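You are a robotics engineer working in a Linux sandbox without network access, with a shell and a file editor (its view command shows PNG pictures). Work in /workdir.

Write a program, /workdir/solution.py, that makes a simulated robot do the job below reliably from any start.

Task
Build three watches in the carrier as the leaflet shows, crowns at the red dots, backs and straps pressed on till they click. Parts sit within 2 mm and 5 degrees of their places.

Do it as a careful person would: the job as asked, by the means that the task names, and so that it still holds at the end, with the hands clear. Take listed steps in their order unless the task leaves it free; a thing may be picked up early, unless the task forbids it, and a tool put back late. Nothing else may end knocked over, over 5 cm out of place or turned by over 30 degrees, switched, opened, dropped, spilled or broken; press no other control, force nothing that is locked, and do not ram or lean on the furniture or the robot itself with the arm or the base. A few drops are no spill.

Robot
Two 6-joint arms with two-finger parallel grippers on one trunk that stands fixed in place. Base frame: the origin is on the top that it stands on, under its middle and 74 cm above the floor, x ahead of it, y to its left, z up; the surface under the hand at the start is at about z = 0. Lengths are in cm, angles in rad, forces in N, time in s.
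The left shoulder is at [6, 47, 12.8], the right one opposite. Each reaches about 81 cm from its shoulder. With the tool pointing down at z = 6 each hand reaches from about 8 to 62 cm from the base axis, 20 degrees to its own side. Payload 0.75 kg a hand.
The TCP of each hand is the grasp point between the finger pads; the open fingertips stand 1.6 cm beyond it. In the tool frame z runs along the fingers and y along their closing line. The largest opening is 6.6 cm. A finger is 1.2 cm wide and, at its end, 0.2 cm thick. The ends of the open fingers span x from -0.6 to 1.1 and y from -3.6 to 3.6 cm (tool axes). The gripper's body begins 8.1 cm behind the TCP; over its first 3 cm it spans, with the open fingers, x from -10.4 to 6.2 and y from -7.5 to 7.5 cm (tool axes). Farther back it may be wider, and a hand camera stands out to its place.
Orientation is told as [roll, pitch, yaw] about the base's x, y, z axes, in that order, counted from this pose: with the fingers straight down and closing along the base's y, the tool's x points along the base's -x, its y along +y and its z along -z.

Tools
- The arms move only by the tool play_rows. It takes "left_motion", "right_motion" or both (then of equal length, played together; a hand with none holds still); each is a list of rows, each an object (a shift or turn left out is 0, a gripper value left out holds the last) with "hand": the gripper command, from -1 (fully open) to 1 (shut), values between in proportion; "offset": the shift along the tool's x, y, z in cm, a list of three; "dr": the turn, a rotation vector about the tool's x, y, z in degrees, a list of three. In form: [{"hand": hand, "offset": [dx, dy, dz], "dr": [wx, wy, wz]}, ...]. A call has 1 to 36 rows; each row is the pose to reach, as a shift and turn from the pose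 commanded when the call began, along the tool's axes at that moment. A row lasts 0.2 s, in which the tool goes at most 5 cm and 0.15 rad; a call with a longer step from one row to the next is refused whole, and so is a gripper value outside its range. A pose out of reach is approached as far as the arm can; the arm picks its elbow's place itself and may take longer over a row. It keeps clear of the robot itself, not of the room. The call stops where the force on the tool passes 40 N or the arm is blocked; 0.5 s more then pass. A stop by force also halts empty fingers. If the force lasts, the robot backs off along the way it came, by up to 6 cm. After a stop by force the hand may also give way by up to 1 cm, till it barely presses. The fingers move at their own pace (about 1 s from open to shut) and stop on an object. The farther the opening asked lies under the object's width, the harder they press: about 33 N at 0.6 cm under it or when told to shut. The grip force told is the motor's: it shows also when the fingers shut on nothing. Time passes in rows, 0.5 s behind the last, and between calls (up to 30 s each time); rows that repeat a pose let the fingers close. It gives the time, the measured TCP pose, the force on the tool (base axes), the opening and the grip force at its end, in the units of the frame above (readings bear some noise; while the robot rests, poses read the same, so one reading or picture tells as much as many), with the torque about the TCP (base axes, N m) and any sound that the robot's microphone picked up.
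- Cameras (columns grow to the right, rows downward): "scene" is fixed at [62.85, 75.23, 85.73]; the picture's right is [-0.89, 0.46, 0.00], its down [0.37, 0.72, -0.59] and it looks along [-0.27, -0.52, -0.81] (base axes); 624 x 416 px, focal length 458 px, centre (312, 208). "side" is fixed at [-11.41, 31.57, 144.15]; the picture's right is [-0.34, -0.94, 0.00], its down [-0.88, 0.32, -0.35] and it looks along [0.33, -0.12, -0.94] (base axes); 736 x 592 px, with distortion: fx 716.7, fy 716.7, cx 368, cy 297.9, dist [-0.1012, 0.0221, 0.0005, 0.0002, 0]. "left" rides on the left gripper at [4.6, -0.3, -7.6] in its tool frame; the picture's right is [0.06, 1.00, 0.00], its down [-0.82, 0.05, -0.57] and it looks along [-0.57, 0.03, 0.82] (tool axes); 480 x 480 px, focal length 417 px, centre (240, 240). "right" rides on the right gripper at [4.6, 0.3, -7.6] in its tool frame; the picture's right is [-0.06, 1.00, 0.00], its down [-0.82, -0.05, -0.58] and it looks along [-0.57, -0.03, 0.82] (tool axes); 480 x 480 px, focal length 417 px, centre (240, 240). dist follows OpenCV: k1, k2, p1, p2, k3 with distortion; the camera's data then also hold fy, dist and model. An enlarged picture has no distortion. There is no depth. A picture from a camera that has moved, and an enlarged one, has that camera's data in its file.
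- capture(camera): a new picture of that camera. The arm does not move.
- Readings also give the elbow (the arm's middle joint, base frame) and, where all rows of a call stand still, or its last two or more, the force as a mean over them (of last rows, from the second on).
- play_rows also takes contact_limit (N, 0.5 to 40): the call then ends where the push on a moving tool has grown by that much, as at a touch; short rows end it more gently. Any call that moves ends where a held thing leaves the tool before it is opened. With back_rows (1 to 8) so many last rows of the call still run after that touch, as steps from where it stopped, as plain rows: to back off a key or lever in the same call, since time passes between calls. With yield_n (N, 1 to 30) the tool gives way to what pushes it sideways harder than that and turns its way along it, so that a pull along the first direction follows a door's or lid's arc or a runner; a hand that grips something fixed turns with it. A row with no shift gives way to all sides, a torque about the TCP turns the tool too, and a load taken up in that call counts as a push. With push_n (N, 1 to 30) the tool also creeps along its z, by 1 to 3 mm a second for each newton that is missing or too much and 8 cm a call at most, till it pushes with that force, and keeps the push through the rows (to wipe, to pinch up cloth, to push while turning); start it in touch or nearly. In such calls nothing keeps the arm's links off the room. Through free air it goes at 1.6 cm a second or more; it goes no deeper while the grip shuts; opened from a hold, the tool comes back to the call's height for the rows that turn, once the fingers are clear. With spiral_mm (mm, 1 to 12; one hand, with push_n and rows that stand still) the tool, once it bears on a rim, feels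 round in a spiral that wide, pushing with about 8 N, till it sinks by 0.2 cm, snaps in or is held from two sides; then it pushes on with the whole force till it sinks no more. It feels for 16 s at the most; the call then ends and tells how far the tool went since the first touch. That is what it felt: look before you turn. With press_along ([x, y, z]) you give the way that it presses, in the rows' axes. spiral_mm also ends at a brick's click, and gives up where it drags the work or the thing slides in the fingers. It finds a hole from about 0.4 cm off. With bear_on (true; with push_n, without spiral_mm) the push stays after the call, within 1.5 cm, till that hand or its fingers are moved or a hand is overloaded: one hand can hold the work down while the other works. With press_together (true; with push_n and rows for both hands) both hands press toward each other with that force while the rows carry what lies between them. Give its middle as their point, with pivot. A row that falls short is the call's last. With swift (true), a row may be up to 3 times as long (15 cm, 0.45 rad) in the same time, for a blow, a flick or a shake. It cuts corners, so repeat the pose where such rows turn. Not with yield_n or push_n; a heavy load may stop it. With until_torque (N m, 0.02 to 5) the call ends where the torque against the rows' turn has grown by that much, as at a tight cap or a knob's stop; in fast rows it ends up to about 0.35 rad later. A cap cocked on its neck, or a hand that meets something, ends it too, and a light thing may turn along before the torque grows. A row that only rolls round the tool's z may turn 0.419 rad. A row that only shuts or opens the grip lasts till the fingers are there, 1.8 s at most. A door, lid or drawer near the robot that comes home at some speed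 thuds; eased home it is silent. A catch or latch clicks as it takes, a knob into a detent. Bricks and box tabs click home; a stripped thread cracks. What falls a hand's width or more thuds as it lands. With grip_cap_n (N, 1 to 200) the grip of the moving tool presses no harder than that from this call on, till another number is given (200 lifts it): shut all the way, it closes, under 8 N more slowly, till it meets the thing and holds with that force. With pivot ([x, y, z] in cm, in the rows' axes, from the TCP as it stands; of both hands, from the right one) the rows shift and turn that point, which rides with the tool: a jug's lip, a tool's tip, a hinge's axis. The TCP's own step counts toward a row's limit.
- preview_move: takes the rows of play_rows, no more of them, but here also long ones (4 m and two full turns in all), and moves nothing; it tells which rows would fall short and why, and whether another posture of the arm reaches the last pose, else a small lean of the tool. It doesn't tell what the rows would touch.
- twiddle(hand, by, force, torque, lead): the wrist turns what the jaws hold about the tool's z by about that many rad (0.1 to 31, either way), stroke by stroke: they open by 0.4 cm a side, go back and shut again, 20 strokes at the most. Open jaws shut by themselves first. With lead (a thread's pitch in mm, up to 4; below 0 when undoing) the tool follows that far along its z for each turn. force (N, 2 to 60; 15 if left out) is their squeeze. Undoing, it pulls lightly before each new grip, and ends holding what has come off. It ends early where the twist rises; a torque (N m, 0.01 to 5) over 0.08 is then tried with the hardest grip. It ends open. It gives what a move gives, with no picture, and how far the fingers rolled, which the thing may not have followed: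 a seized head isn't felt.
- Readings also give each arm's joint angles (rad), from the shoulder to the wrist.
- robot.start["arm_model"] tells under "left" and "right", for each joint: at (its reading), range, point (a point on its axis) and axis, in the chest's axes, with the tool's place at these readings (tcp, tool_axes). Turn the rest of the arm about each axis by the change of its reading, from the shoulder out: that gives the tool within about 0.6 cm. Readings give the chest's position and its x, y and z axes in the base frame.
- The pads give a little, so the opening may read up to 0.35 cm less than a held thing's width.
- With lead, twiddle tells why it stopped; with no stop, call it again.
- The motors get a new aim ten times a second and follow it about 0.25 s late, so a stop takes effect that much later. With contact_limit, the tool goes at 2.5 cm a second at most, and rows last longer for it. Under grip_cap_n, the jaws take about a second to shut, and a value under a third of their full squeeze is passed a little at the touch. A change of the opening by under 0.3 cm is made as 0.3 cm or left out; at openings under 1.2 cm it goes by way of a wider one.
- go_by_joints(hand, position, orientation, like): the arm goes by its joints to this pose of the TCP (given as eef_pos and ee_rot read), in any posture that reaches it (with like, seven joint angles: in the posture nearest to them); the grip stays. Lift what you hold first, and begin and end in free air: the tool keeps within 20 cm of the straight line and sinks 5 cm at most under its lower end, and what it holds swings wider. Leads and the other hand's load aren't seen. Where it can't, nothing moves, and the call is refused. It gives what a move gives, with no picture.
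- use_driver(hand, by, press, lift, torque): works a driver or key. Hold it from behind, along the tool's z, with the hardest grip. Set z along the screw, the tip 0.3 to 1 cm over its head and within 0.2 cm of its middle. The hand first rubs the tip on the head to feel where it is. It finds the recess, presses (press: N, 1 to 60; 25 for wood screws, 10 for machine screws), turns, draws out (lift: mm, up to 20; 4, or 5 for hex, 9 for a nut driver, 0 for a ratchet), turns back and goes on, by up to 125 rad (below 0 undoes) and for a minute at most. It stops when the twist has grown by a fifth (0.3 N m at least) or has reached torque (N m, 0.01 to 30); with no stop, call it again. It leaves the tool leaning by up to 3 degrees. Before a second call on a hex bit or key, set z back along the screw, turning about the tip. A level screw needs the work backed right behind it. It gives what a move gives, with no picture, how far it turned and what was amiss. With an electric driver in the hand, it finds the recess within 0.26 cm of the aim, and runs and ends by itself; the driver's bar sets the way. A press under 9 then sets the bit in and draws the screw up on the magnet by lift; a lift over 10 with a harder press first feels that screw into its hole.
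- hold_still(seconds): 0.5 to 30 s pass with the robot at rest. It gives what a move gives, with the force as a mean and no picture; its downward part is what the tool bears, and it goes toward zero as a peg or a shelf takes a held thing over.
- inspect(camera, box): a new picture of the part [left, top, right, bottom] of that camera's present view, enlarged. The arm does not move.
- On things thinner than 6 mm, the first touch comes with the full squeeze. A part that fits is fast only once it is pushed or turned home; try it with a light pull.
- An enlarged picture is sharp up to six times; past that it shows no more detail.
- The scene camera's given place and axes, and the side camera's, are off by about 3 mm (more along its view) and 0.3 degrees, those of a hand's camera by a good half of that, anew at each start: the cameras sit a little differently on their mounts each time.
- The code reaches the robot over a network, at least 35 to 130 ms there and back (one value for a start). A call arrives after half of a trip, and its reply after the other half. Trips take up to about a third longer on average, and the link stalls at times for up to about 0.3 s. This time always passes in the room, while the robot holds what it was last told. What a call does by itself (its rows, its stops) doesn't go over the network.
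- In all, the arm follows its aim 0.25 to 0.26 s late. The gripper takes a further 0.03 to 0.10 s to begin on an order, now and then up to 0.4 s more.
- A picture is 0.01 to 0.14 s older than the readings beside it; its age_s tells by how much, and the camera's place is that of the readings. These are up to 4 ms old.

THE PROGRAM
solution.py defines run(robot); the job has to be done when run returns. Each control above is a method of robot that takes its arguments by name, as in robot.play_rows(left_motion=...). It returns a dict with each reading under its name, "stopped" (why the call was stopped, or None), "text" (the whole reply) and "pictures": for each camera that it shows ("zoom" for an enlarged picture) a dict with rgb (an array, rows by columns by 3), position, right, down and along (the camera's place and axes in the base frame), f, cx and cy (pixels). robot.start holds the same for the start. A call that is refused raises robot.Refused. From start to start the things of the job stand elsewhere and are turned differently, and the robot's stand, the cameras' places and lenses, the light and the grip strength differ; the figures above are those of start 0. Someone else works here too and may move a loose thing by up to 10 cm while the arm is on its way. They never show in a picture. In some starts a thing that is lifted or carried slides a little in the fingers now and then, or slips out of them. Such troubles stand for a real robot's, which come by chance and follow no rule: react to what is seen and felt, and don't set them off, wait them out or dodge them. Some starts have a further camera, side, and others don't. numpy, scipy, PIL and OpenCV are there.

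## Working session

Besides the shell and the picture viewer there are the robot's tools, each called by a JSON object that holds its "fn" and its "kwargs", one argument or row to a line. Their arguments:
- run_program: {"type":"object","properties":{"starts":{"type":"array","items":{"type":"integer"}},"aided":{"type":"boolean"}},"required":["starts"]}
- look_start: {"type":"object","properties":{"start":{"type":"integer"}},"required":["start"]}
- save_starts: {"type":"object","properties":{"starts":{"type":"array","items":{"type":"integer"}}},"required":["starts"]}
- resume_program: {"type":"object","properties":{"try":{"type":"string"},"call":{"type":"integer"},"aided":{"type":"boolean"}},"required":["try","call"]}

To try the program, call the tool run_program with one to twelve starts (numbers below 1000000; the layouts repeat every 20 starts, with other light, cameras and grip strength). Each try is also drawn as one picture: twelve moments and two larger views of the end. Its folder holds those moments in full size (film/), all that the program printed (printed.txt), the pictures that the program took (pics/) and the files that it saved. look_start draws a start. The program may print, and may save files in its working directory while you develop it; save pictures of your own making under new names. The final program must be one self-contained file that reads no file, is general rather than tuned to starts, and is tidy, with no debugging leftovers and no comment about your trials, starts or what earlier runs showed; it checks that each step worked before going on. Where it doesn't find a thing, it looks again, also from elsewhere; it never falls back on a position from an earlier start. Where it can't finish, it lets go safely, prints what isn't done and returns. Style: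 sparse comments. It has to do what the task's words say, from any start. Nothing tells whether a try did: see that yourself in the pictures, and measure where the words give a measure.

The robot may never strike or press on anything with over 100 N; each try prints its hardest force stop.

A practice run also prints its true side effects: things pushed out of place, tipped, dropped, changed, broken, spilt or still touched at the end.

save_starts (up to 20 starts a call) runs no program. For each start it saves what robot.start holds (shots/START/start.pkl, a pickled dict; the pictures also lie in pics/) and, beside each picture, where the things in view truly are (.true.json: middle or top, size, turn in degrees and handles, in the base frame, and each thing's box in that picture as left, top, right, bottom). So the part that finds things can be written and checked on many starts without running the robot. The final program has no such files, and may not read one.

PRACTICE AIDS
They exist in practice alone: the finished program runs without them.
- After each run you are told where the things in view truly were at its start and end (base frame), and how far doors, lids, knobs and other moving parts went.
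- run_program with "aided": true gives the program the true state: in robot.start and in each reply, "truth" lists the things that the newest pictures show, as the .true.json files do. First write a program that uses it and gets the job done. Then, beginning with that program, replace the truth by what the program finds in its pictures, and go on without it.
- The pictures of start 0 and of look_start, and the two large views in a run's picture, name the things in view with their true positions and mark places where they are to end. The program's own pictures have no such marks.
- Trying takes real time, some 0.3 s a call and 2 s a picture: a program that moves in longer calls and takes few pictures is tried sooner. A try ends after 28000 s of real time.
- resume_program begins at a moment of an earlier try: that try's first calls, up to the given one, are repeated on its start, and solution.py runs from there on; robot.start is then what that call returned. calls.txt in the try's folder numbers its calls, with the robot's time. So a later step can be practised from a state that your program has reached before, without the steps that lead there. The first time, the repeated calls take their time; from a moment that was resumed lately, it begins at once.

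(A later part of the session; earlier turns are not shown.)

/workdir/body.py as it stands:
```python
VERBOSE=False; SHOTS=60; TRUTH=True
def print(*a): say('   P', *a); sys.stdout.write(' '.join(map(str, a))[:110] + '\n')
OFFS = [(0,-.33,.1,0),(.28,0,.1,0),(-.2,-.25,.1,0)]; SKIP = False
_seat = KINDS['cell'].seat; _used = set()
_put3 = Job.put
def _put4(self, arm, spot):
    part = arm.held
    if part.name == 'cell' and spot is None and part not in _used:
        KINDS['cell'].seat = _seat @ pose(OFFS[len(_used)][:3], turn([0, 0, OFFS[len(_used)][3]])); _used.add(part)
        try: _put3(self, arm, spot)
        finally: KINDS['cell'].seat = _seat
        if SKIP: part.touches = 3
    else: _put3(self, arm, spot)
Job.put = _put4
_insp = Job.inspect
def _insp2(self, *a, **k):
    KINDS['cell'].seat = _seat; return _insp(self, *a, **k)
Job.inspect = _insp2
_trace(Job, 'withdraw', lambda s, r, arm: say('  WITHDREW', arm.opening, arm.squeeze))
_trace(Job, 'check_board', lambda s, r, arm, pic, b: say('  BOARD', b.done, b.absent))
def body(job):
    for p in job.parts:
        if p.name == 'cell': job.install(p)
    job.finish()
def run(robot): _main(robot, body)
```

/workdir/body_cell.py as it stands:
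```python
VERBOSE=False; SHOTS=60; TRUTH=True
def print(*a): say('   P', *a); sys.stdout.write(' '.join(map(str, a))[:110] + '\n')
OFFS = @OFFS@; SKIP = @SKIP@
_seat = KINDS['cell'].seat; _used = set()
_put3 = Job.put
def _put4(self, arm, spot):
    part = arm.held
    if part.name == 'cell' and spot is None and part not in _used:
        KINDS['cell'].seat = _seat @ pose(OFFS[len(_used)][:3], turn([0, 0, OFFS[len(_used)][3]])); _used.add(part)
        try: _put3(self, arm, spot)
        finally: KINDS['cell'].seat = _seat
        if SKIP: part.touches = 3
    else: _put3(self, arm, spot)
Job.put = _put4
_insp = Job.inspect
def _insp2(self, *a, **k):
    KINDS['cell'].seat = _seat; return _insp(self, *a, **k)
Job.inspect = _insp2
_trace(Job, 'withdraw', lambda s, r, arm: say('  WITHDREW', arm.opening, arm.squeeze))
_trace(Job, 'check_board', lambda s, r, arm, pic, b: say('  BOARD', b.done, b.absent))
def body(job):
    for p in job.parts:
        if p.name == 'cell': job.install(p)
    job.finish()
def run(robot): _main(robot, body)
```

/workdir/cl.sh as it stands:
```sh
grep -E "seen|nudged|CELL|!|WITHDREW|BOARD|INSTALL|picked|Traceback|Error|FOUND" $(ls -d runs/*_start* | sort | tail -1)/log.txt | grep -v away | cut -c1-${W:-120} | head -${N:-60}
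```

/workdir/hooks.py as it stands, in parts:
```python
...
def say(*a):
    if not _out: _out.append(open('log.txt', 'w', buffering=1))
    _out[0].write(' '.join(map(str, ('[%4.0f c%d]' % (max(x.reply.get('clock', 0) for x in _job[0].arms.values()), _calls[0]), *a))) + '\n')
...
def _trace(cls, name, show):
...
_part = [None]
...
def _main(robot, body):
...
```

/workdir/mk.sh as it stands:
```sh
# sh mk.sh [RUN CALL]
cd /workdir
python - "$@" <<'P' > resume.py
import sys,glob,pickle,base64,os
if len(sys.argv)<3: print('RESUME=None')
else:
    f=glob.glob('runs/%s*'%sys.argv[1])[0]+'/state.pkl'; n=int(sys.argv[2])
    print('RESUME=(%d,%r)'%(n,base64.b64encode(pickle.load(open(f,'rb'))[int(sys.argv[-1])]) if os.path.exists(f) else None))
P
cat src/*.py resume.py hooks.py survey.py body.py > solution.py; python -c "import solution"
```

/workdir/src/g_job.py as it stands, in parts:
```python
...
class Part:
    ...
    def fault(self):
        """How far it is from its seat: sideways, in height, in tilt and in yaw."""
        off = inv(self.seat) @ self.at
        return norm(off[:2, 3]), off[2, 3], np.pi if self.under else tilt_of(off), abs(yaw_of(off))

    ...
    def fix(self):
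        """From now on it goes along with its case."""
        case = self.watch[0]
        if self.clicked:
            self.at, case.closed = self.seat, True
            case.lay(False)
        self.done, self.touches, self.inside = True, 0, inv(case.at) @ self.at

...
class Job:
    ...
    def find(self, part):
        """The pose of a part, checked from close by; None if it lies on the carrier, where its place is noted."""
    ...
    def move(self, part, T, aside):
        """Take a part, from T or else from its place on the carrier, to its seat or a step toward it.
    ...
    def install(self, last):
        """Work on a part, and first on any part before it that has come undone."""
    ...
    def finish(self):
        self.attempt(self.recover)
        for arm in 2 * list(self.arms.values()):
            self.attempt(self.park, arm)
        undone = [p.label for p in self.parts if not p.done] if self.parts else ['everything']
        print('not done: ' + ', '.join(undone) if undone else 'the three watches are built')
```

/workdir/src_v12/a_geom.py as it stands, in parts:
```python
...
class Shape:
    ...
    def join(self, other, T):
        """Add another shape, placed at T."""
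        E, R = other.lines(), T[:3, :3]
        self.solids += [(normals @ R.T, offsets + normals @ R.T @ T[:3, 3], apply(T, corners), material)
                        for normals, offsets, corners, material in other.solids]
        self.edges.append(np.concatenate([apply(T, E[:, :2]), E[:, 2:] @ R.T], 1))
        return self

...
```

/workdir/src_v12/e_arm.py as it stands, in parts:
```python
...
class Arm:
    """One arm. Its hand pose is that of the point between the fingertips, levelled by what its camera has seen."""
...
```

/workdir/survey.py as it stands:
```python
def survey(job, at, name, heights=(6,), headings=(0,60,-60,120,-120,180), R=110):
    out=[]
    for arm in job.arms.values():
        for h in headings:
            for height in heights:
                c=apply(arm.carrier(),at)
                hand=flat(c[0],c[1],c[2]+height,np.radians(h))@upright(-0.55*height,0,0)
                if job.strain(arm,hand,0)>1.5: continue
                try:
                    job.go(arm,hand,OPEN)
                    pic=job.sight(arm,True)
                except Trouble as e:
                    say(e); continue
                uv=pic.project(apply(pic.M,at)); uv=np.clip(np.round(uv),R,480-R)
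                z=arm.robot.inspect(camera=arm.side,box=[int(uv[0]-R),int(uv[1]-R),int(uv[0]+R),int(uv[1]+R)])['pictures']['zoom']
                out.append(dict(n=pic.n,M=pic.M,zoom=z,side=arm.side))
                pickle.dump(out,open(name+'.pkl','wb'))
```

```bash
cd /workdir && cat src/e_arm.py; cat hooks.py; cat final.py; cat body_un.py
```

```text
OPEN = 6.6
STIFFNESS = np.array([215, 215, 215, 27, 27, 27.0])


class Trouble(Exception):
    """A step did not work."""


def lifted(T, height):
    return pose((0, 0, height)) @ T


def upright(x, y, z, yaw=0.0):
    return flat(x, y, z, yaw) @ pose(R=DOWN)


def leaning(hand, degrees):
    return hand @ pose(R=turn([0, -np.radians(degrees), 0]))


def heading_of(hand):
    return np.arctan2(-hand[0, 1], hand[1, 1])


class Arm:
    """One arm. Its hand pose is that of the point between the fingertips, levelled by what its camera has seen."""

    def __init__(self, robot, side, sounds):
        self.robot, self.side, self.sounds = robot, side, sounds
        self.sign = 1 if side == 'left' else -1
        self.chain = Chain(robot.start, side)
        self.levels, self.carriers, self.mounts = [], [], []
        self.trim = np.zeros((2, 6))
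        self.sent = self.held = self.grasp = self.width = None
        self.parked = False
        self.take(robot.start)
        self.socket = inv(Picture(robot.start['pictures'][side]).told) @ self.read
        self.mount = self.socket @ TIP

    def listen(self, reply):
        heard = ' '.join(re.findall('heard:.*', reply.get('text', '')))
        self.sounds.update(re.findall('snap|pop', heard.replace('click', 'snap')))
        return reply

    def take(self, reply):
        self.reply = self.listen(reply)
        self.opening, self.squeeze = reply[self.side + '_opening'], reply[self.side + '_grip_force']
        self.note(read_pose(reply, self.side), np.array(reply[self.side + '_joint angles'])[JOINTS])
        return reply

    def note(self, read, joints):
        q = self.chain.solve(read, joints)
        self.read, self.q = read, joints if q is None else q

    # The readings are off by a tilt that changes slowly from place to place.

    def level(self, at):
        if not self.levels:
            return np.eye(3)
        known = np.array(self.levels)
        weight = 1 / (((known[:, :2] - at[:2]) ** 2).sum(1) + 1) ** 2
        return turn([*(weight @ known[:, 2:] / weight.sum()), 0])

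    def learn(self, pic, M):
        """Level the hand by a thing that lies flat, at M in the picture; gives the thing's pose."""
        tip = self.read @ TIP
        up = (tip @ inv(self.mount) @ M)[:3, 2]
        self.levels = [k for k in self.levels if norm(k[:2] - tip[:2, 3]) > 5]
        self.levels.append(np.r_[tip[:2, 3], np.arcsin([up[1], -up[0]])])
        pic.eye = self.hand @ inv(self.mount)
        T = pic.eye @ M
        return flat(*T[:3, 3], yaw_of(T))

    @property
    def hand(self):
        tip = self.read @ TIP
        return pose(tip[:3, 3], self.level(tip[:3, 3]) @ tip[:3, :3])

    def reading_for(self, hand):
        return pose(hand[:3, 3], self.level(hand[:3, 3]).T @ hand[:3, :3]) @ inv(TIP)

    def carrier(self, near=None):
        """The carrier's pose as this arm saw it from the nearest place, and rather lately than before."""
        at = (self.hand if near is None else near)[:3, 3]
        return min(self.carriers, key=lambda k: norm(k[0] - at) - 3 * (k is self.carriers[-1]))[1]

    def note_carrier(self, T):
        at = self.hand[:3, 3]
        self.carriers = [k for k in self.carriers if norm(k[0] - at) > 5] + [(at, T)]

    def span(self, T):
        return norm((T[:3, 3] - self.chain.shoulder)[:2])

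    def joints_for(self, hand):
        """The joint angles for a hand pose, with the wrist rolled the least from where it is; None if there are none."""
        goal = self.reading_for(hand)
        out = goal[:3, 3] - self.chain.shoulder
        base = -self.sign * np.arctan2(out[1], out[0])
        bend = np.interp(self.span(goal), [15, 35, 50, 58], [0, 1, 2, 3])
        seed = [base, 0.4 * bend - 0.4, 2.5 - 0.6 * bend, 0, 1.0 + 0.2 * bend,
                wrap(base + self.sign * yaw_of(goal @ pose(R=DOWN)))]
        q = self.chain.solve(goal, seed)
        if q is None:
            return None
        q[5] = wrap(q[5])
        return q if (q > self.chain.limits[:, 0] + 0.03).all() and (q < self.chain.limits[:, 1] - 0.03).all() else None

    def friction(self, q):
        """How far each joint's aim must lead it to slide it down and to slide it up."""
        r = self.span(self.chain.forward(q)[0])
        down = [-2.5, np.interp(r, [20, 33, 45, 57], [-19, -33, -41, -51]), -14, -2, -4, -3]
        up = [3, np.interp(r, [20, 33, 45, 57], [3, -2, -5, -8]), 2, 3, 3, 3]
        return np.array([down, up]) * 1e-3 + self.trim

    def anchor(self):
        """Make the commanded pose a known one; the hand is in free air."""
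        goal = lifted(self.read, 1.0)
        self.take(self.robot.go_by_joints(
            hand=self.side, position=goal[:3, 3].tolist(), like=list(self.reply[self.side + '_joint angles']),
            orientation=Rotation.from_matrix(goal[:3, :3] @ DOWN).as_euler('xyz').tolist()))
        self.sent = goal

    def play(self, aims, opening=None, **options):
        """Play rows through the joint aims."""
        rows, last = [], self.sent
        for T in (self.chain.forward(q)[0] for q in aims):
            step = apart(last, T)
            count = int(max(norm(step[:3]) / 4.8, norm(step[3:]) / 0.145)) + 1
            for k in range(1, count + 1):
                rows.append(pose(last[:3, 3] + step[:3] * k / count, turn(step[3:] * k / count) @ last[:3, :3]))
            last = T
        for k in range(0, len(rows), 36):
            motion = [step_of(inv(self.sent) @ T) for T in rows[k:k + 36]]
            self.sent = rows[k:k + 36][-1]
            self.send(motion, opening, **options)
            if self.reply['stopped']:
                self.sent = None
                break
        return self.reply

    def send(self, steps, opening=None, **options):
        rows = [{'offset': [float(v) for v in s[:3]], 'dr': np.degrees(s[3:]).tolist()} for s in steps]
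        if opening is not None:
            rows[0]['hand'] = float(np.clip(1 - opening / 3.3, -1, 1))
        return self.take(self.robot.play_rows(**{self.side + '_motion': rows}, **options))

    def fingers(self, opening, **options):
        self.send([np.zeros(6)] * 2, opening, **options)

    def follow(self, path, opening=None):
        """Run through the joint angles of path, with the aims led against sag and friction."""
        path = np.vstack([self.q, path])
        lead = np.clip(np.diff(path, axis=0) / 3e-4, -1, 1)
        bands = np.array([self.friction(q) for q in path[1:]])
        aims = path[1:] + bands.mean(1) + lead * (bands[:, 1] - bands[:, 0]) / 2
        self.play([aims[0] - path[1] + path[0], *aims, aims[-1], path[-1] + bands[-1].mean(0)], opening)
        if self.sent is None:
            raise Trouble('the %s arm was stopped: %s' % (self.side, self.reply['stopped']))
        return lead[-1]

    def travel(self, goal, floor, opening=None):
        """Go up, across and down to the hand pose goal; floor gives the least height over a place."""
        end = self.joints_for(goal)
        if end is None:
            raise Trouble('the %s arm cannot reach %s' % (self.side, np.round(goal[:3, 3])))
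        if self.sent is None:
            self.anchor()
        self.parked = False
        here, there = self.read[:3, 3], self.reading_for(goal)[:3, 3]
        start, shift = self.hand[:3, 3], goal[:3, 3] - self.hand[:3, 3]

        def lack(s):
            return max(0, floor(start[:2] + s * shift[:2]) - start[2] - s * shift[2])

        up, down = lack(0), lack(1)
        count = int(max(norm(there - here) / 3.0, abs(end[5] - self.q[5]) / 0.1)) + 3
        across = (1 - np.cos(np.linspace(0, np.pi, count + 1)[1:])) / 4 + np.linspace(0, 0.5, count + 1)[1:]
        plan = [(0, up * s) for s in np.linspace(0, 1, int(np.ceil(up / 2.5)) + 1)[1:]]
        plan += [(s, lack(s)) for s in across]
        plan += [(1, down * s) for s in np.linspace(1, 0, int(np.ceil(down / 2)) + 1)[1:]]
        path, keep = [], min(self.span(self.read), self.span(goal), 22)
        for s, rise in plan:
            q = self.q + s * (end - self.q)
            T = pose(here + s * (there - here) + [0, 0, rise], self.chain.forward(q)[0][:3, :3])
            out = (T[:3, 3] - self.chain.shoulder) * [1, 1, 0]
            T[:3, 3] += unit(out) * max(0, keep - norm(out))
            found = self.chain.solve(T, q)
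            path.append(np.clip(q if found is None else found, *(self.chain.limits + [0.02, -0.02]).T))
        self.follow(path, opening)
        if norm(self.hand[:3, 3] - goal[:3, 3]) > 2.5:
            self.sent = None
            raise Trouble('the %s arm fell short' % self.side)

    def step(self, goal, learn=True):
        """One straight move to the hand pose goal. The elbow, which is coarse, is spared where a slight lean will do."""
        target = self.reading_for(goal)
        T, J = self.chain.forward(self.q)
        miss = apart(self.read @ TIP, target @ TIP)
        J[:3] += np.cross(J[3:].T, T[:3, :3] @ TIP[:3, 3]).T
        use, weight = [0, 1, 4, 5], np.array([1, 1, 1, 0.3, 0.3, 4])
        change = np.zeros(6)
        change[use] = np.linalg.lstsq(J[:, use] * weight[:, None], miss * weight, rcond=None)[0]
        if norm(miss[:3]) > 0.6 or norm((J @ change - miss)[3:]) > 0.016:
            q = self.chain.solve(target, self.q)
            if q is None:
                raise Trouble('the %s arm cannot reach' % self.side)
            change = q - self.q
        change *= np.abs(change) * np.maximum(norm(J[:3], axis=0), 3) > [0.02, 0.04, 0.02, 0.02, 0.02, 0.02]
        count = int(max(norm(miss[:3]) / 1.0, norm(miss[3:]) / 0.06)) + 1
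        end = self.q + change
        lead = self.follow([self.q + change * k / count for k in range(1, count + 1)])
        if learn:
            short = np.clip(end - self.q, -0.005, 0.005)
            self.trim += short * np.where(np.outer([-1, 1], lead) > 0, 0.25, np.where(lead, 0.06, 0.15))
            self.trim = np.clip(self.trim, -0.018, 0.018)

    def settle(self, goal, across=0.15, height=0.2, tries=3, learn=True):
        for k in range(tries + 1):
            miss = apart(self.hand, goal)
            if norm(miss[:2]) < across and abs(miss[2]) < height and norm(miss[3:]) < 0.02:
                return True
            if k < tries:
                self.step(goal, learn)
        return False

    def press(self, point, forces, sway=0.0, drag=(0, 0, 0), pinch=False):
        """Press straight down at a point of the hand, with each force in turn until it clicks. Under the first force
        the wrist may drag the point aside and add a sideways push that goes round, or the fingers may close a little."""
        T, J = self.chain.forward(self.q)
        J = self.level(self.hand[:3, 3]) @ (J[:3] + np.cross(J[3:].T, T[:3, :3] @ apply(TIP, point)).T)
        give, loose = 0.01 * J / STIFFNESS, np.array([1, 0, 0, 1, 1, 0])
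        band = self.friction(self.q)
        rest = self.q + band.mean(0)
        slide = rest + [0, np.ptp(band[:, 1]) / 2, 0, 0, 0, 0]
        shift = np.linalg.pinv(J[:2] * loose) @ drag[:2]
        angles = np.arange(16 if sway else 0) * np.pi / 4
        circle = sway * np.c_[np.cos(angles), np.sin(angles)] @ give[:2] * loose
        circle += np.minimum(angles / np.pi, 1)[:, None] * shift
        last = 0
        for force in forces:
            ramp = [slide - give[2] * f for f in (*np.arange(last, force, 3), force)]
            if last:
                self.play([*ramp, ramp[-1], ramp[-1]], self.opening - 0.32 if pinch and last == forces[0] else None)
            else:
                self.play([*ramp, *(ramp[-1] + circle), ramp[-1] + shift, ramp[-1] + shift])
                rest, slide = rest + shift, slide + shift
            last = force
            if self.sounds or self.sent is None or self.reply[self.side + '_contact_force'][2] > 36:
                break
        if self.sent is not None:
            self.play([rest - give[2] * last * s for s in (0.75, 0.5, 0.25, 0, 0)])

    def look(self):
        pic = Picture(self.listen(self.robot.capture(camera=self.side))['pictures'][self.side])
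        self.note(pic.told @ self.socket, self.q)
        if len(self.mounts) < 3 and self.opening > 6.4:
            told = self.socket @ TIP
            found = max((fit(pic, finger_shape(OPEN), told @ pose((0, 0, z)), [0.3] * 3 + [0.003] * 3, slide=25,
                             reach=16, fingers=True) for z in (-0.3, 0.3)), key=lambda f: f.count)
            if found.share > 0.75:
                self.mounts.append(step_of(inv(told) @ found.M))
                self.mount = told @ step_pose(np.median(self.mounts, 0))
        pic.eye = self.hand @ inv(self.mount)
        pic.blocked = [(finger_shape(self.opening, 8), self.mount)]
        return pic

    def enlarge(self, pic, at, size):
        """An enlarged picture, size cm wide, round the point at of pic's camera."""
        half = int(np.clip(size / 2 * pic.f / at[2], 42, 200))
        u, v = np.clip(np.round(pic.project(at)), half, pic.size - half).astype(int).tolist()
        reply = self.listen(self.robot.inspect(camera=self.side, box=[u - half, v - half, u + half, v + half]))
        zoom = Picture(reply['pictures']['zoom'])
        zoom.eye, zoom.blocked = pic.eye, pic.blocked
        return zoom


# ================= development hooks
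import pickle, time, sys, traceback, resource
cv2.setNumThreads(1)
np.set_printoptions(suppress=True, linewidth=200)
_T0 = time.time(); _fit = fit; _fits = []; _n = [0]; _job = [None]; _LOG = []
_out = []; _calls = [0]
def say(*a):
    if not _out: _out.append(open('log.txt', 'w', buffering=1))
    _out[0].write(' '.join(map(str, ('[%4.0f c%d]' % (max(x.reply.get('clock', 0) for x in _job[0].arms.values()), _calls[0]), *a))) + '\n')
_shape_of = shape_of
def shape_of(kind, tint=None):
    s = _shape_of(kind, tint); s.key = (kind, tint); return s
def _key(shape): return getattr(shape, 'key', ('?', None))
def _name(shape): return _key(shape)[0]
def fit(pic, shape, M0, doubt, others=(), ground='mat', slide=0, reach=8, **k):
    f = _fit(pic, shape, M0, doubt, others, ground, slide, reach, **k)
    if sys._getframe(1).f_code.co_name not in ('attempt', 'strays', 'fit_pair') and hasattr(pic, 'eye') and _job[0].shape is not None:
        d = step_of(inv(M0) @ f.M)
        if VERBOSE: say('    fit p%d %s share %.2f n %d err %.2f moved' % (pic.n, _name(shape), f.share, f.count, f.error), np.round(d[:3], 2), np.round(np.degrees(d[3:]), 1))
        pic.fits = [g for g in getattr(pic, 'fits', []) if g[0] is not shape] + [(shape, f)]
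        _keep(dict(n=pic.n, name=_name(shape), M0=M0, M=f.M, doubt=doubt, ground=ground, slide=slide, reach=reach, share=f.share, tint=_key(shape)[1],
                         others=[(*_key(s), M) for s, M in others], opening=pic.opening))
        im = pic.rgb[..., ::-1].astype(np.uint8).copy()
        for _, g in pic.fits:
            if hasattr(g, 'marks'):
                for uv, ok in zip(pic.project(apply(g.M, g.marks.X)), g.good):
                    cv2.circle(im, tuple(int(v) for v in np.round(uv * 8)), 6, (0, 255, 0) if ok else (0, 0, 255), -1, cv2.LINE_AA, 3)
        cv2.imwrite('o%03d.jpg' % pic.n, im[::-1, ::-1], [cv2.IMWRITE_JPEG_QUALITY, 92])
    return f
def _keep(d):
    with open('stream.pkl', 'ab') as f: pickle.dump(d, f)
_look = Arm.look
def _look2(self):
    pic = _look(self); _n[0] += 1; pic.n = _n[0]; pic.opening = self.opening
    _keep(dict(n=pic.n, side=self.side, png=cv2.imencode('.png', pic.rgb.astype(np.uint8))[1], f=pic.f, centre=pic.centre, size=pic.size, told=pic.told, eye=pic.eye, mount=self.mount, opening=self.opening))
    return pic
Arm.look = _look2
_enlarge = Arm.enlarge
def _enlarge2(self, pic, at, size):
    z = _enlarge(self, pic, at, size); _n[0] += 1; z.n = _n[0]; z.opening = self.opening
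    _keep(dict(n=z.n, side=self.side, png=cv2.imencode('.png', z.rgb.astype(np.uint8))[1], f=z.f, centre=z.centre, size=z.size, told=z.told, eye=z.eye, mount=self.mount, opening=self.opening))
    return z
Arm.enlarge = _enlarge2
_level = Part.lies_level
def _level2(self):
    if sys._getframe(1).f_code.co_name == 'level_off':
        say(' seen p%d' % _n[0], self.name, _s(inv(self.seat) @ self.at), self.seated() if self.fault()[0] < 2 else 'away')
        if TRUTH and self.name == 'cell' and self.fault()[0] < 2:
            at = _job[0].carrier @ self.at
            t = _job[0].arms['left'].robot.r.capture(camera='scene').get('truth') or []; _calls[0] += 1
            say('  CELL', [x['centre'] for x in t if 'cell' in x['name'] and norm(np.subtract(x['centre'][:2], at[:2, 3])) < 3])
    return _level(self)
Part.lies_level = _level2
def _trace(cls, name, show):
    old = getattr(cls, name)
    def new(self, *a, **k):
        try:
            r = old(self, *a, **k)
        except Trouble as e:
            say('  !', name, e); raise
        show(self, r, *a, **k); return r
    setattr(cls, name, new)
def _p(T): return np.round(np.r_[T[:3, 3], np.degrees(yaw_of(T) if T[2, 2] > 0 else heading_of(T))], 2)
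def _s(T): d = step_of(T); return '%s %s' % (np.round(d[:3], 2), np.round(np.degrees(d[3:]), 1))
def _servo(self, r, arm, observe, goal, *a, **k):
    g = arm.grasp if arm.held else np.eye(4); m = apart(goal() @ g, arm.hand @ g); say('  servo', r, 'p%d' % _n[0], np.round(m[:3], 2), np.round(np.degrees(m[3:]), 1), 'r %.0f' % arm.span(arm.hand))
_trace(Job, 'servo', _servo)
_trace(Job, 'find', lambda s, r, part: say('FOUND', part.label, _p(r if r is not None else part.at), 'p%d' % _n[0]))
_trace(Job, 'pick', lambda s, r, arm, part, hold, grip, T: say(' picked', part.label, arm.side, 'heading %.0f lean %.0f' % (np.degrees(heading_of(grip)), np.degrees(np.arccos(-grip[2, 2]))), 'opening', arm.opening, arm.reply[arm.side + '_grip_force'], _s(arm.grasp @ grip)))
_trace(Job, 'put', lambda s, r, arm, spot: say(' put', 'seat' if spot is None else spot[:2, 3]))
_trace(Job, 'install', lambda s, r, part: say('INSTALL', part.label, part.done, 'real %.0f' % (time.time() - _T0), 'MB', resource.getrusage(0).ru_maxrss // 1024))
_trace(Job, 'press', lambda s, r, part: say(' pressed', part.label, part.clicked or s.sounds['snap'] > 0, 'popped', s.popped))
_trace(Job, 'nudge', lambda s, r, part: say(' nudged', part.label, 'proud %.2f' % part.proud))
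_trace(Job, 'find_carrier', lambda s, r: say('carrier', _p(s.carrier), [p.label for p in s.parts[:3]]))
_send = Arm.send
def _send2(self, steps, opening=None, **o):
    r = _send(self, steps, opening, **o)
    if r['stopped'] or 'heard' in r['text']: say('   EVENT', (r['stopped'] or '')[:90], [l for l in r['text'].split('\n') if 'heard' in l])
    if opening is not None and len(steps) == 2: say('   fingers %.2f ->' % opening, self.opening, r[self.side + '_grip_force'], _p(self.hand))
    if sys._getframe(2).f_code.co_name == 'press': say('   press', r[self.side + '_contact_force'], _p(self.hand))
    return r
Arm.send = _send2
_armed = [None]; _rng = np.random.default_rng(int(time.time() * 1e6) % 2**32); DROP = 0; _dropped_parts = set()
_put = Job.put
def _put2(self, arm, spot):
    if DROP and arm.held not in _dropped_parts and _rng.random() < DROP: _armed[0] = arm; _dropped_parts.add(arm.held)
    try: _put(self, arm, spot)
    finally: _armed[0] = None
Job.put = _put2
_strays = strays; _last_truth = [None]
def strays(pic, kind, tint, xy, reach):
    r = _strays(pic, kind, tint, xy, reach); j = _job[0]
    say('  strays p%d' % pic.n, kind, 'known' if pic.known else '', np.round(xy, 1), '; '.join('%.2f %s t%.0f' % (m, _p(T @ pose(bounds(kind).mean(0))), np.degrees(tilt_of(T))) for m, T in r[:3]))
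    _keep(dict(n=pic.n, name='stray', kind=kind, tint=tint, xy=xy, reach=reach, eye=pic.eye, tints=j.tints, truth=_last_truth[0], share=0,
               known=[(*_key(s), M) for s, M in pic.known]))
    return r
_fit_pair = fit_pair
def fit_pair(pics, kind, tint, T, *a):
    m, R = _fit_pair(pics, kind, tint, T, *a)
    if m > 0.8: say('    pair p%d' % pics[1].n, kind, '%.2f' % m, _p(R @ pose(bounds(kind).mean(0))), 't%.0f' % np.degrees(tilt_of(R)))
    _keep(dict(n=pics[1].n, name='pair', kind=kind, tint=tint, start=T, T=R, share=m, eyes=[p.eye for p in pics], truth=_last_truth[0], known=[[(*_key(s), M) for s, M in p.known] for p in pics]))
    return m, R
_trace(Job, 'examine', lambda s, r, arm, part, guess, heading: say('  EXAMINED p%d' % _n[0], part.form, 'none' if r[0] is None else '%s t%.0f' % (_p(r[0] @ pose(part.middle)), np.degrees(tilt_of(r[0])))))
_trace(Job, 'check_side', lambda s, r, arm, part, T: say('  SIDE p%d' % _n[0], part.form))
_trace(Job, 'look_along', lambda s, r, part: say(' ALONG p%d' % _n[0], part.name, part.tint, 'lost' if part.at is None else _s(inv(part.seat) @ part.at), 'case', _s(inv(part.watch[0].seat) @ part.watch[0].at), part.watch[0].done))
_turn_over = Job.turn_over; FLIP = 0
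def _turn_over2(self, arm):
    part = arm.held; part.fake = False
    _turn_over(self, arm)
    say('  TURNED', part.label, 'p%d' % _n[0])
    if TRUTH: say('  TRUTH', part.name, '; '.join(_truth(self, part.name)), 'trail', np.round(part.trail).tolist())
Job.turn_over = _turn_over2
_lay = Part.lay
def _lay2(self, under):
    _lay(self, under)
    if getattr(self, 'fake', False): self.under, self.holds = True, self.kind.holds[1]
Part.lay = _lay2
_attempt = Job.attempt
def _attempt2(self, step, *args):
    def wrapped(*a):
        try: step(*a)
        except Trouble: raise
        except Exception: say(traceback.format_exc()); raise
    return _attempt(self, wrapped, *args)
Job.attempt = _attempt2
class _Robot:
    def __init__(self, r):
        self.r = r; self.start = r.start; self.Refused = r.Refused
        if RESUME: _calls[0] = RESUME[0]
        if not all(s in r.start.get('pictures', {}) for s in ('left', 'right')):
            self.start = dict(r.start); self.start.update(self.hold_still(seconds=1.0))
            self.start['pictures'] = {s: self.capture(camera=s)['pictures'][s] for s in ('left', 'right')}
            self.start['arm_model'] = r.start['arm_model']
    def __getattr__(self, name):
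        def call(**k):
            drop = False
            if name == 'play_rows' and _armed[0]:
                arm = _armed[0]; key = arm.side + '_motion'
                if key in k and len(k[key]) > 6:
                    n = int(_rng.integers(2, len(k[key]) - 1)); rows = [dict(r) for r in k[key][:n + 2]]
                    rows[n - 1]['hand'] = float(1 - (arm.opening + 0.7) / 3.3); k = dict(k, **{key: rows}); _armed[0] = None; drop = True
            reply = getattr(self.r, name)(**k); _calls[0] += 1
            if drop: reply = dict(reply, stopped='HARNESS drop')
            return reply
        return call
_shoot = Job.shoot; _sweep = [0]
def _shoot2(self, *a, **k):
    _sweep[0] += 1
    if _sweep[0] > SHOTS: raise KeyboardInterrupt('too many views')
    return _shoot(self, *a, **k)
Job.shoot = _shoot2; SHOTS = 50
_recover = Job.recover
def _truth(job, name=None):
    r = job.arms['left'].robot.r; seen = {}
    for cam in ('scene', 'side', 'left', 'right'):
        try: t = r.capture(camera=cam).get('truth') or []; _calls[0] += 1
        except Exception: continue
        for x in (t['things'] if isinstance(t, dict) and 'things' in t else t): seen[x['name'], tuple(x.get('centre', ()))] = x
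    key = {'holed': 'holed', 'buckle': 'buckle', 'back': 'back', 'case': 'case', 'board': 'board', 'cell': 'cell', None: ''}[name]
    _last_truth[0] = [x for x in seen.values() if key in x['name']]
    return ['%s %s y%s t%s' % (x['name'].split()[0], x.get('centre'), x.get('yaw'), x.get('tilt')) for x in seen.values() if key in x['name']]
_part = [None]
def _recover2(self, blind=False):
    _recover(self, blind); part = _part[0]
    if TRUTH and part and part.at is None: say('  TRUTH', part.name, '; '.join(_truth(self, part.name)), 'trail', np.round(part.trail).tolist())
Job.recover = _recover2; TRUTH = False
_STATES = {}
def _save(job):
    _STATES[_calls[0]] = pickle.dumps(dict(
        parts=[(p.name, p.lane, p.tint, p.at, p.trail, p.done) for p in job.parts], carrier=job.carrier, tints=job.tints,
        arms={s: {k: getattr(a, k) for k in ('levels', 'carriers', 'mounts', 'trim', 'sent', 'parked', 'mount', 'socket')} for s, a in job.arms.items()}))
    pickle.dump(_STATES, open('state.pkl', 'wb'))
def _restore(job, data):
    d = pickle.loads(data); job.carrier = d['carrier']; job.prepare(d['tints'])
    for p, (name, lane, tint, at, last, done) in zip(job.parts, d['parts']): p.at, p.trail, p.done, p.taken, p.clicked = at, last, done, at is not None, done and name in PRESSED; done and p.fix()
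    for s, a in job.arms.items(): a.__dict__.update(d['arms'][s])
_install = Job.install
def _install2(self, part):
    _part[0] = part; _sweep[0] = 0; _save(self); part.fake = _rng.random() < FLIP and not part.taken; part.lay(part.under and not part.fake)
    try: _install(self, part)
    except KeyboardInterrupt as e: say('   ! GAVE UP', part.label, e, '; '.join(_truth(self, part.name))); print('gave up', part.label)
    _sweep[0] = -99; _save(self)
Job.install = _install2
def _main(robot, body):
    job = _job[0] = Job(_Robot(robot))
    try:
        if RESUME and RESUME[1]:
            import base64; _restore(job, base64.b64decode(RESUME[1])); job.find_carrier = lambda: None
        body(job)
    except BaseException:
        say(traceback.format_exc()); sys.stdout.write(traceback.format_exc()[-300:])
    finally:
        print('real', time.time() - _T0)


def run(robot):
    job = Job(robot)
    try:
        job.build()
    finally:
        job.finish()
VERBOSE=True; SHOTS=60; TRUTH=False
def print(*a): say('   P', *a); sys.stdout.write(' '.join(map(str, a))[:110] + '\n')
def body(job):
    try: job.build()
    finally: job.finish()
def run(robot): _main(robot, body)
```

```bash
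cd /workdir && sed 's/@OFFS@/[(0,-0.4,0,0),(0.35,0.1,0,0.05),(-0.3,0.3,0,-0.05)]/; s/@SKIP@/True/' body_cell.py > body.py; sh mk.sh 061_start145 241; ls runs | tail -3
```

```text
065_start160
065_start161
066_start145
```

{"fn": "resume_program", "kwargs": {
  "try": "061_start145",
  "call": 241,
  "aided": true
}}

```text
start 145: the program ran to its end; ended at 847 s after 445 calls; force stops 0; side effects: none; picture: runs/067_start145/film.png
truly, at the start (base frame, cm): black watch case middle [30.9, 50.4, 0.5], turned 108.0 degrees; framed main board middle [41.9, 35.3, 1.5], turned -82.0 degrees; silver watch cell middle [34.4, 34.3, 1.5], turned -82.0 degrees; white watch case middle [26.1, 21.3, 0.5], turned 179.0 degrees; framed main board middle [42.9, 27.9, 1.5], turned -82.0 degrees; silver watch cell middle [35.4, 26.9, 1.5], turned -82.0 degrees; pink watch case middle [21.4, 33.3, 0.5], turned -114.0 degrees; framed main board middle [44.0, 20.5, 1.5], turned -82.0 degrees; silver watch cell middle [36.4, 19.4, 1.5], turned -82.0 degrees; black back cover middle [23.1, -43.4, 1.6], turned -78.0 degrees; black buckle strap middle [35.0, -40.3, 1.4], turned -78.0 degrees; black holed strap middle [37.2, -44.6, 1.3], turned -78.0 degrees; white back cover middle [20.0, -28.7, 1.6], turned -78.0 degrees; white buckle strap middle [31.2, -22.3, 1.4], turned -78.0 degrees; white holed strap middle [33.4, -26.5, 1.3], turned -78.0 degrees; pink back cover middle [21.6, -36.1, 1.6], turned -78.0 degrees
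truly, at the end (base frame, cm): black watch case middle [30.0, 7.8, 1.9], turned -90.0 degrees; framed main board middle [30.0, 8.0, 1.9], turned -90.0 degrees; silver watch cell middle [29.7, 8.0, 2.0], turned -91.0 degrees; white watch case middle [30.0, -0.2, 1.9], turned -90.0 degrees; framed main board middle [30.0, -7.9, 1.9], turned -90.0 degrees; silver watch cell middle [29.5, -0.1, 2.0], turned -90.0 degrees; pink watch case middle [30.0, -8.1, 1.9], turned -90.0 degrees; framed main board middle [29.9, 0.0, 1.9], turned -90.0 degrees; silver watch cell middle [29.7, -7.9, 2.0], turned -91.0 degrees; black back cover middle [23.1, -43.4, 1.6], turned -78.0 degrees; black buckle strap middle [35.0, -40.3, 1.4], turned -78.0 degrees; black holed strap middle [37.2, -44.6, 1.3], turned -78.0 degrees; white back cover middle [20.0, -28.7, 1.6], turned -78.0 degrees; white buckle strap middle [31.2, -22.3, 1.4], turned -78.0 degrees; white holed strap middle [33.4, -26.5, 1.3], turned -78.0 degrees; pink back cover middle [21.6, -36.1, 1.6], turned -78.0 degrees
not done: back of the pink watch, back of the black watch, back of the white watch, buckle strap of the pink w
real 468.1381483078003
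```

```bash
cd /workdir && cp solution.py dev_last.py; cp final_v2.py solution.py; N=90 W=140 sh cl.sh
```

```text
[ 390 c248] FOUND cell of the pink watch [ 36.7   19.5    1.46 -84.48] p2
[ 405 c263]  picked cell of the pink watch left heading 90 lean 0 opening 2.05 7.1 [-0.07 -0.    0.01] [ 0.  -0.5  0. ]
[ 445 c297]  picked cell of the pink watch right heading 90 lean 0 opening 2.05 6.5 [-0.04  0.   -0.13] [-0.  -0.7 -0. ]
[ 467 c324]   BOARD True False
[ 467 c325]  seen p46 cell [ 0.01 -0.4   0.19] [-1.7  0.  -0. ] False
[ 467 c326]   CELL [[29.3, -8.0, 2.2]]
[ 483 c339]  picked cell of the pink watch right heading 90 lean 0 opening 2.05 7.2 [-0.06  0.   -0.08] [ 0.  -0.3 -0. ]
[ 498 c357]   BOARD True False
[ 498 c358]  seen p62 cell [0.02 0.03 0.13] [-0.7  0.   0.2] True
[ 498 c359]   CELL [[29.7, -8.0, 2.1]]
[ 519 c373]   BOARD True False
[ 519 c374]  seen p68 cell [ 0.02  0.12 -0.08] [-0.4 -0.2 -0.4] True
[ 519 c375]   CELL [[29.8, -8.1, 2.0]]
[ 519 c376]  nudged cell of the pink watch proud 0.09
[ 541 c390]   BOARD True False
[ 541 c391]  seen p74 cell [-0.08  0.09 -0.08] [-0.4 -0.2 -0.5] True
[ 541 c392]   CELL [[29.7, -7.9, 2.0]]
[ 541 c393]  nudged cell of the pink watch proud 0.00
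[ 541 c393] INSTALL cell of the pink watch True real 161 MB 148
[ 553 c398] FOUND cell of the black watch [ 34.54  34.38   1.42 -84.61] p77
[ 566 c410]  picked cell of the black watch left heading 90 lean 0 opening 2.05 6.7 [ 0.07  0.   -0.03] [-0.   0.3 -0. ]
[ 600 c451]  seen p106 cell [0.41 0.05 0.13] [-2.  -9.1  5.9] False
[ 600 c452]   CELL [[29.8, 7.6, 2.2]]
[ 619 c465]  picked cell of the black watch left heading 90 lean 0 opening 2.05 7.0 [0.06 0.   0.03] [-0.  -0.4  0. ]
[ 646 c493]  picked cell of the black watch left heading 90 lean 0 opening 2.05 8.4 [ 0.09 -0.    0.04] [0. 0. 0.]
[ 662 c512]   BOARD True False
[ 662 c513]  seen p139 cell [0.02 0.12 0.04] [ 0.4 -0.8 -0.5] True
[ 662 c514]   CELL [[29.7, 8.0, 2.2]]
[ 682 c527]   BOARD True False
[ 682 c528]  seen p145 cell [-0.01  0.05 -0.15] [-0.2 -0.2 -0.7] True
[ 682 c529]   CELL [[29.7, 8.0, 2.0]]
[ 682 c530]  nudged cell of the black watch proud -0.03
[ 682 c530] INSTALL cell of the black watch True real 300 MB 148
[ 686 c532] FOUND cell of the white watch [ 35.62  26.93   1.64 -84.34] p147
[ 700 c545]  picked cell of the white watch left heading 90 lean 0 opening 2.05 8.7 [ 0.03 -0.   -0.1 ] [-0.  -0.1 -0. ]
[ 724 c573]  seen p169 cell [-0.32  0.28  0.26] [-0.6 -0.8 -3.3] False
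[ 724 c574]   CELL [[29.9, 0.3, 2.4]]
[ 744 c589]  picked cell of the white watch left heading 180 lean 6 opening 2.47 4.7 [ 0.08 -0.   -0.21] [-0.   0.3 -0. ]
[ 775 c617]  picked cell of the white watch left heading 90 lean 0 opening 2.05 6.8 [ 0.06 -0.   -0.05] [-0.  -0.1  0. ]
[ 802 c652]   BOARD True False
[ 802 c653]  seen p215 cell [-0.03  0.02  0.17] [-1.9 -1.2  0. ] False
[ 802 c654]   CELL [[29.7, 0.0, 2.2]]
[ 822 c667]   BOARD True False
[ 822 c668]  seen p220 cell [ 0.06 -0.02 -0.06] [-0.7 -0.1 -0.4] True
[ 822 c669]   CELL [[29.6, -0.1, 2.0]]
[ 822 c670]  nudged cell of the white watch proud 0.09
[ 841 c682]   BOARD True False
[ 841 c683]  seen p226 cell [-0.   -0.12 -0.07] [1.3 0.6 0. ] True
[ 841 c684]   CELL [[29.5, -0.1, 2.0]]
[ 841 c685]  nudged cell of the white watch proud 0.06
[ 841 c685] INSTALL cell of the white watch True real 466 MB 153
```

```bash
cd /workdir && cat > body_wd.py <<'E'
_fing = Arm.fingers; _faked = set(); FAKE = [2.7, 3.2, 3.6]
def _fing2(self, opening, **o):
    _fing(self, opening, **o)
    p = _part[0]
    if 'grip_cap_n' in o and p.name == 'cell' and p.at is not None and p.fault()[0] < 1.5 and p not in _faked:
        self.opening = FAKE[len(_faked)]; _faked.add(p); say('  ! FAKED MISS', self.opening)
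Arm.fingers = _fing2
E
sed 's/@OFFS@/[(0,-0.4,0,0),(0.35,0.1,0,0.05),(-0.3,0.3,0,-0.05)]/; s/@SKIP@/True/' body_cell.py > body.py; cat body_wd.py >> body.py; sh mk.sh 061_start145 241
```

```text
(no output)
```

{"fn": "resume_program", "kwargs": {
  "try": "061_start145",
  "call": 241,
  "aided": true
}}

```text
start 145: the program ran to its end; ended at 1052 s after 613 calls; force stops 0; side effects: none; picture: runs/068_start145/film.png
truly, at the start (base frame, cm): black watch case middle [30.9, 50.4, 0.5], turned 108.0 degrees; framed main board middle [41.9, 35.3, 1.5], turned -82.0 degrees; silver watch cell middle [34.4, 34.3, 1.5], turned -82.0 degrees; white watch case middle [26.1, 21.3, 0.5], turned 179.0 degrees; framed main board middle [42.9, 27.9, 1.5], turned -82.0 degrees; silver watch cell middle [35.4, 26.9, 1.5], turned -82.0 degrees; pink watch case middle [21.4, 33.3, 0.5], turned -114.0 degrees; framed main board middle [44.0, 20.5, 1.5], turned -82.0 degrees; silver watch cell middle [36.4, 19.4, 1.5], turned -82.0 degrees; black back cover middle [23.1, -43.4, 1.6], turned -78.0 degrees; black buckle strap middle [35.0, -40.3, 1.4], turned -78.0 degrees; black holed strap middle [37.2, -44.6, 1.3], turned -78.0 degrees; white back cover middle [20.0, -28.7, 1.6], turned -78.0 degrees; white buckle strap middle [31.2, -22.3, 1.4], turned -78.0 degrees; white holed strap middle [33.4, -26.5, 1.3], turned -78.0 degrees; pink back cover middle [21.6, -36.1, 1.6], turned -78.0 degrees
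truly, at the end (base frame, cm): black watch case middle [30.0, 7.9, 1.9], turned -90.0 degrees; framed main board middle [29.9, 8.0, 1.9], turned -90.0 degrees; silver watch cell middle [29.6, 8.0, 2.0], turned -90.0 degrees; white watch case middle [30.0, -0.1, 1.9], turned -90.0 degrees; framed main board middle [30.1, -8.0, 1.9], turned -90.0 degrees; silver watch cell middle [29.7, 0.1, 2.0], turned -90.0 degrees; pink watch case middle [30.0, -8.2, 1.9], turned -90.0 degrees; framed main board middle [30.0, 0.1, 1.9], turned -90.0 degrees; silver watch cell middle [29.7, -7.9, 2.0], turned -91.0 degrees; black back cover middle [23.1, -43.4, 1.6], turned -78.0 degrees; black buckle strap middle [35.0, -40.3, 1.4], turned -78.0 degrees; black holed strap middle [37.2, -44.6, 1.3], turned -78.0 degrees; white back cover middle [20.0, -28.7, 1.6], turned -78.0 degrees; white buckle strap middle [31.2, -22.3, 1.4], turned -78.0 degrees; white holed strap middle [33.4, -26.5, 1.3], turned -78.0 degrees; pink back cover middle [21.6, -36.1, 1.6], turned -78.0 degrees
the fingers missed the cell of the pink watch
the cell of the black watch is not where it was put
the fingers missed the cell of the black watch
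the fingers missed the cell of the white watch
not done: back of the pink watch, back of the black watch, back of the white watch, buckle strap of the pink w
real 647.5057203769684
```

```bash
cd /workdir && cp final_v2.py solution.py; N=100 W=130 sh cl.sh | grep -v BOARD; grep -A12 FAKED runs/068*/log.txt | grep -E "fingers|FAKED|TRUTH" | cut -c1-160
```

```text
[ 390 c248] FOUND cell of the pink watch [ 36.69  19.49   1.51 -84.54] p2
[ 405 c261]  picked cell of the pink watch left heading 90 lean 0 opening 2.05 3.9 [ 0.01 -0.   -0.  ] [0.  0.2 0. ]
[ 443 c291]  picked cell of the pink watch right heading 90 lean 0 opening 2.05 6.5 [ 0.    0.   -0.08] [-0.  -0.3 -0. ]
[ 467 c318]  seen p37 cell [-0.04 -0.4   0.15] [-0.6 -0.5 -1.3] False
[ 467 c319]   CELL [[29.2, -7.9, 2.2]]
[ 481 c331]   ! FAKED MISS 2.7
[ 485 c334]   WITHDREW 2.24 0.1
[ 485 c334]   ! pick the fingers missed the cell of the pink watch
[ 510 c349]  seen p48 cell [-0.08 -0.31  0.02] [-8.   0.6 -1.8] False
[ 510 c350]   CELL [[29.3, -7.9, 2.2]]
[ 510 c350] FOUND cell of the pink watch [ 7.86 -0.73  0.5  -2.2 ] p48
[ 536 c370]  picked cell of the pink watch right heading 90 lean 0 opening 2.05 7.4 [-0.18 -0.    0.09] [-0.   0.5 -0. ]
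[ 553 c389]  seen p68 cell [-0.03 -0.07  0.13] [ 1.3 -0.5 -0.3] True
[ 553 c390]   CELL [[29.6, -7.9, 2.2]]
[ 573 c405]  seen p74 cell [-0.06  0.11 -0.1 ] [-0.7  0.4 -0.8] True
[ 573 c406]   CELL [[29.7, -7.9, 2.0]]
[ 573 c407]  nudged cell of the pink watch proud 0.01
[ 573 c407] INSTALL cell of the pink watch True real 180 MB 143
[ 585 c412] FOUND cell of the black watch [ 34.54  34.38   1.41 -84.52] p77
[ 598 c424]  picked cell of the black watch left heading 90 lean 0 opening 2.05 7.2 [-0.01 -0.   -0.01] [ 0.  -0.2  0. ]
[ 652 c488]  seen p118 cell [0.39 0.02 0.12] [-1.4 -8.7  3.9] False
[ 652 c489]   CELL [[29.7, 7.6, 2.2]]
[ 675 c507]   WITHDREW 1.67 0.1
[ 675 c507]   ! servo the cell of the black watch is not where it was put
[ 675 c507]   ! pick the cell of the black watch is not where it was put
[ 698 c522]  seen p131 cell [0.38 0.07 0.1 ] [  0.  -10.4   2.9] False
[ 698 c523]   CELL [[29.8, 7.6, 2.2]]
[ 698 c523] FOUND cell of the black watch [-7.54 -0.25  0.58  2.47] p131
[ 735 c557]   ! FAKED MISS 3.2
[ 738 c560]   WITHDREW 2.85 0.1
[ 738 c560]   ! pick the fingers missed the cell of the black watch
[ 754 c571] FOUND cell of the black watch [ 29.78   7.74   1.91 -89.66] p150
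[ 780 c595]  picked cell of the black watch left heading 180 lean 0 opening 2.43 8.6 [-0.1   0.   -0.12] [-0.  -0.2  0. ]
[ 809 c622]  picked cell of the black watch left heading 90 lean 0 opening 2.05 6.8 [-0.08 -0.   -0.07] [ 0. -0. -0.]
[ 836 c655]  seen p198 cell [ 0.04  0.03 -0.06] [-0.6 -0.7  0.2] True
[ 836 c656]   CELL [[29.6, 7.9, 2.1]]
[ 858 c673]  seen p205 cell [ 0.05 -0.04 -0.02] [-2.1 -0.2 -0.1] True
[ 858 c674]   CELL [[29.6, 8.0, 2.0]]
[ 858 c675]  nudged cell of the black watch proud 0.01
[ 858 c675] INSTALL cell of the black watch True real 462 MB 146
[ 863 c677] FOUND cell of the white watch [ 35.71  26.94   1.41 -84.53] p207
[ 876 c689]  picked cell of the white watch left heading 90 lean 0 opening 2.05 6.3 [0.15 0.   0.07] [-0.   0.4  0. ]
[ 916 c744]  seen p248 cell [-0.35  0.3   0.24] [-0.3 -0.2 -2.7] False
[ 916 c745]   CELL [[30.0, 0.4, 2.4]]
[ 934 c757]   ! FAKED MISS 3.6
[ 938 c760]   WITHDREW 3.46 0.1
[ 938 c760]   ! pick the fingers missed the cell of the white watch
[ 958 c775]  seen p259 cell [-0.3   0.3   0.34] [-1.1 -0.4 -4.5] False
[ 958 c776]   CELL [[30.1, 0.2, 2.4]]
[ 958 c776] FOUND cell of the white watch [-0.21  0.04  0.82 -4.29] p259
[ 979 c790]  picked cell of the white watch left heading 180 lean 6 opening 2.43 6.6 [ 0.07 -0.   -0.17] [ 0.  -0.1  0. ]
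[1010 c818]  picked cell of the white watch left heading 90 lean 0 opening 2.05 7.0 [-0.1  -0.   -0.01] [ 0. -0.  0.]
[1027 c837]  seen p290 cell [-0.06  0.04  0.14] [ 1.3 -0.7  0.7] False
[1027 c838]   CELL [[29.8, 0.0, 2.2]]
[1046 c851]  seen p295 cell [-0.05 -0.01 -0.09] [-0.5  0.1 -0.1] True
[1046 c852]   CELL [[29.7, 0.1, 2.0]]
[1046 c853]  nudged cell of the white watch proud -0.01
[1046 c853] INSTALL cell of the white watch True real 645 MB 149
[ 481 c331]   ! FAKED MISS 2.7
[ 483 c332]    fingers 3.20 -> 2.85 0.0 [29.84 -8.53  2.23 -1.97]
[ 485 c334]    fingers 2.15 -> 2.24 0.1 [29.84 -8.5   2.38 -2.08]
[ 485 c334]   ! pick the fingers missed the cell of the pink watch
[ 485 c334]    P the fingers missed the cell of the pink watch
[ 487 c339]   TRUTH cell silver [34.4, 34.3, 1.5] y-82.0 t0; silver [35.4, 26.9, 1.5] y-82.0 t0; silver [29.3, -7.9, 2.2] y-92.0 t8 trail [[30.0, -9.0]]
[ 735 c557]   ! FAKED MISS 3.2
[ 736 c558]    fingers 3.52 -> 3.53 0.0 [30.07  7.58  1.99 90.31]
[ 738 c560]    fingers 2.87 -> 2.85 0.1 [30.11  7.48  2.6  90.35]
[ 738 c560]   ! pick the fingers missed the cell of the black watch
[ 738 c560]    P the fingers missed the cell of the black watch
[ 740 c565]   TRUTH cell silver [29.6, 7.5, 2.2] y-87.0 t10; silver [35.4, 26.9, 1.5] y-82.0 t0; silver [29.7, -7.9, 2.0] y-91.0 t0 trail [[30.0, 8.0]]
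[ 934 c757]   ! FAKED MISS 3.6
[ 936 c758]    fingers 4.10 -> 4.07 0.0 [30.18  0.48  2.39 85.18]
[ 938 c760]    fingers 3.37 -> 3.46 0.1 [30.19  0.54  2.59 85.19]
[ 938 c760]   ! pick the fingers missed the cell of the white watch
[ 938 c760]    P the fingers missed the cell of the white watch
[ 940 c765]   TRUTH cell silver [29.6, 8.0, 2.0] y-90.0 t0; silver [30.1, 0.2, 2.4] y-94.0 t0; silver [29.7, -7.9, 2.0] y-91.0 t0 trail [[30.0, 1.0]]
```

```bash
cd /workdir && cat > body.py <<'E'
VERBOSE=False; SHOTS=60; TRUTH=True
def print(*a): say('   P', *a); sys.stdout.write(' '.join(map(str, a))[:110] + '\n')
_trace(Job, 'withdraw', lambda s, r, arm: say('  WITHDREW', arm.opening, arm.squeeze))
_trace(Job, 'check_board', lambda s, r, arm, pic, b: say('  BOARD', b.done, b.absent))
def body(job):
    board = next(p for p in job.parts if p.name == 'board')
    job.move(board, job.find(board), True)
    board.at = board.seat; board.fix()
    cell = board.watch[2]; cell.losses = 1
    job.install(cell)
    job.finish()
def run(robot): _main(robot, body)
E
sh mk.sh 061_start145 107
```

```text
(no output)
```

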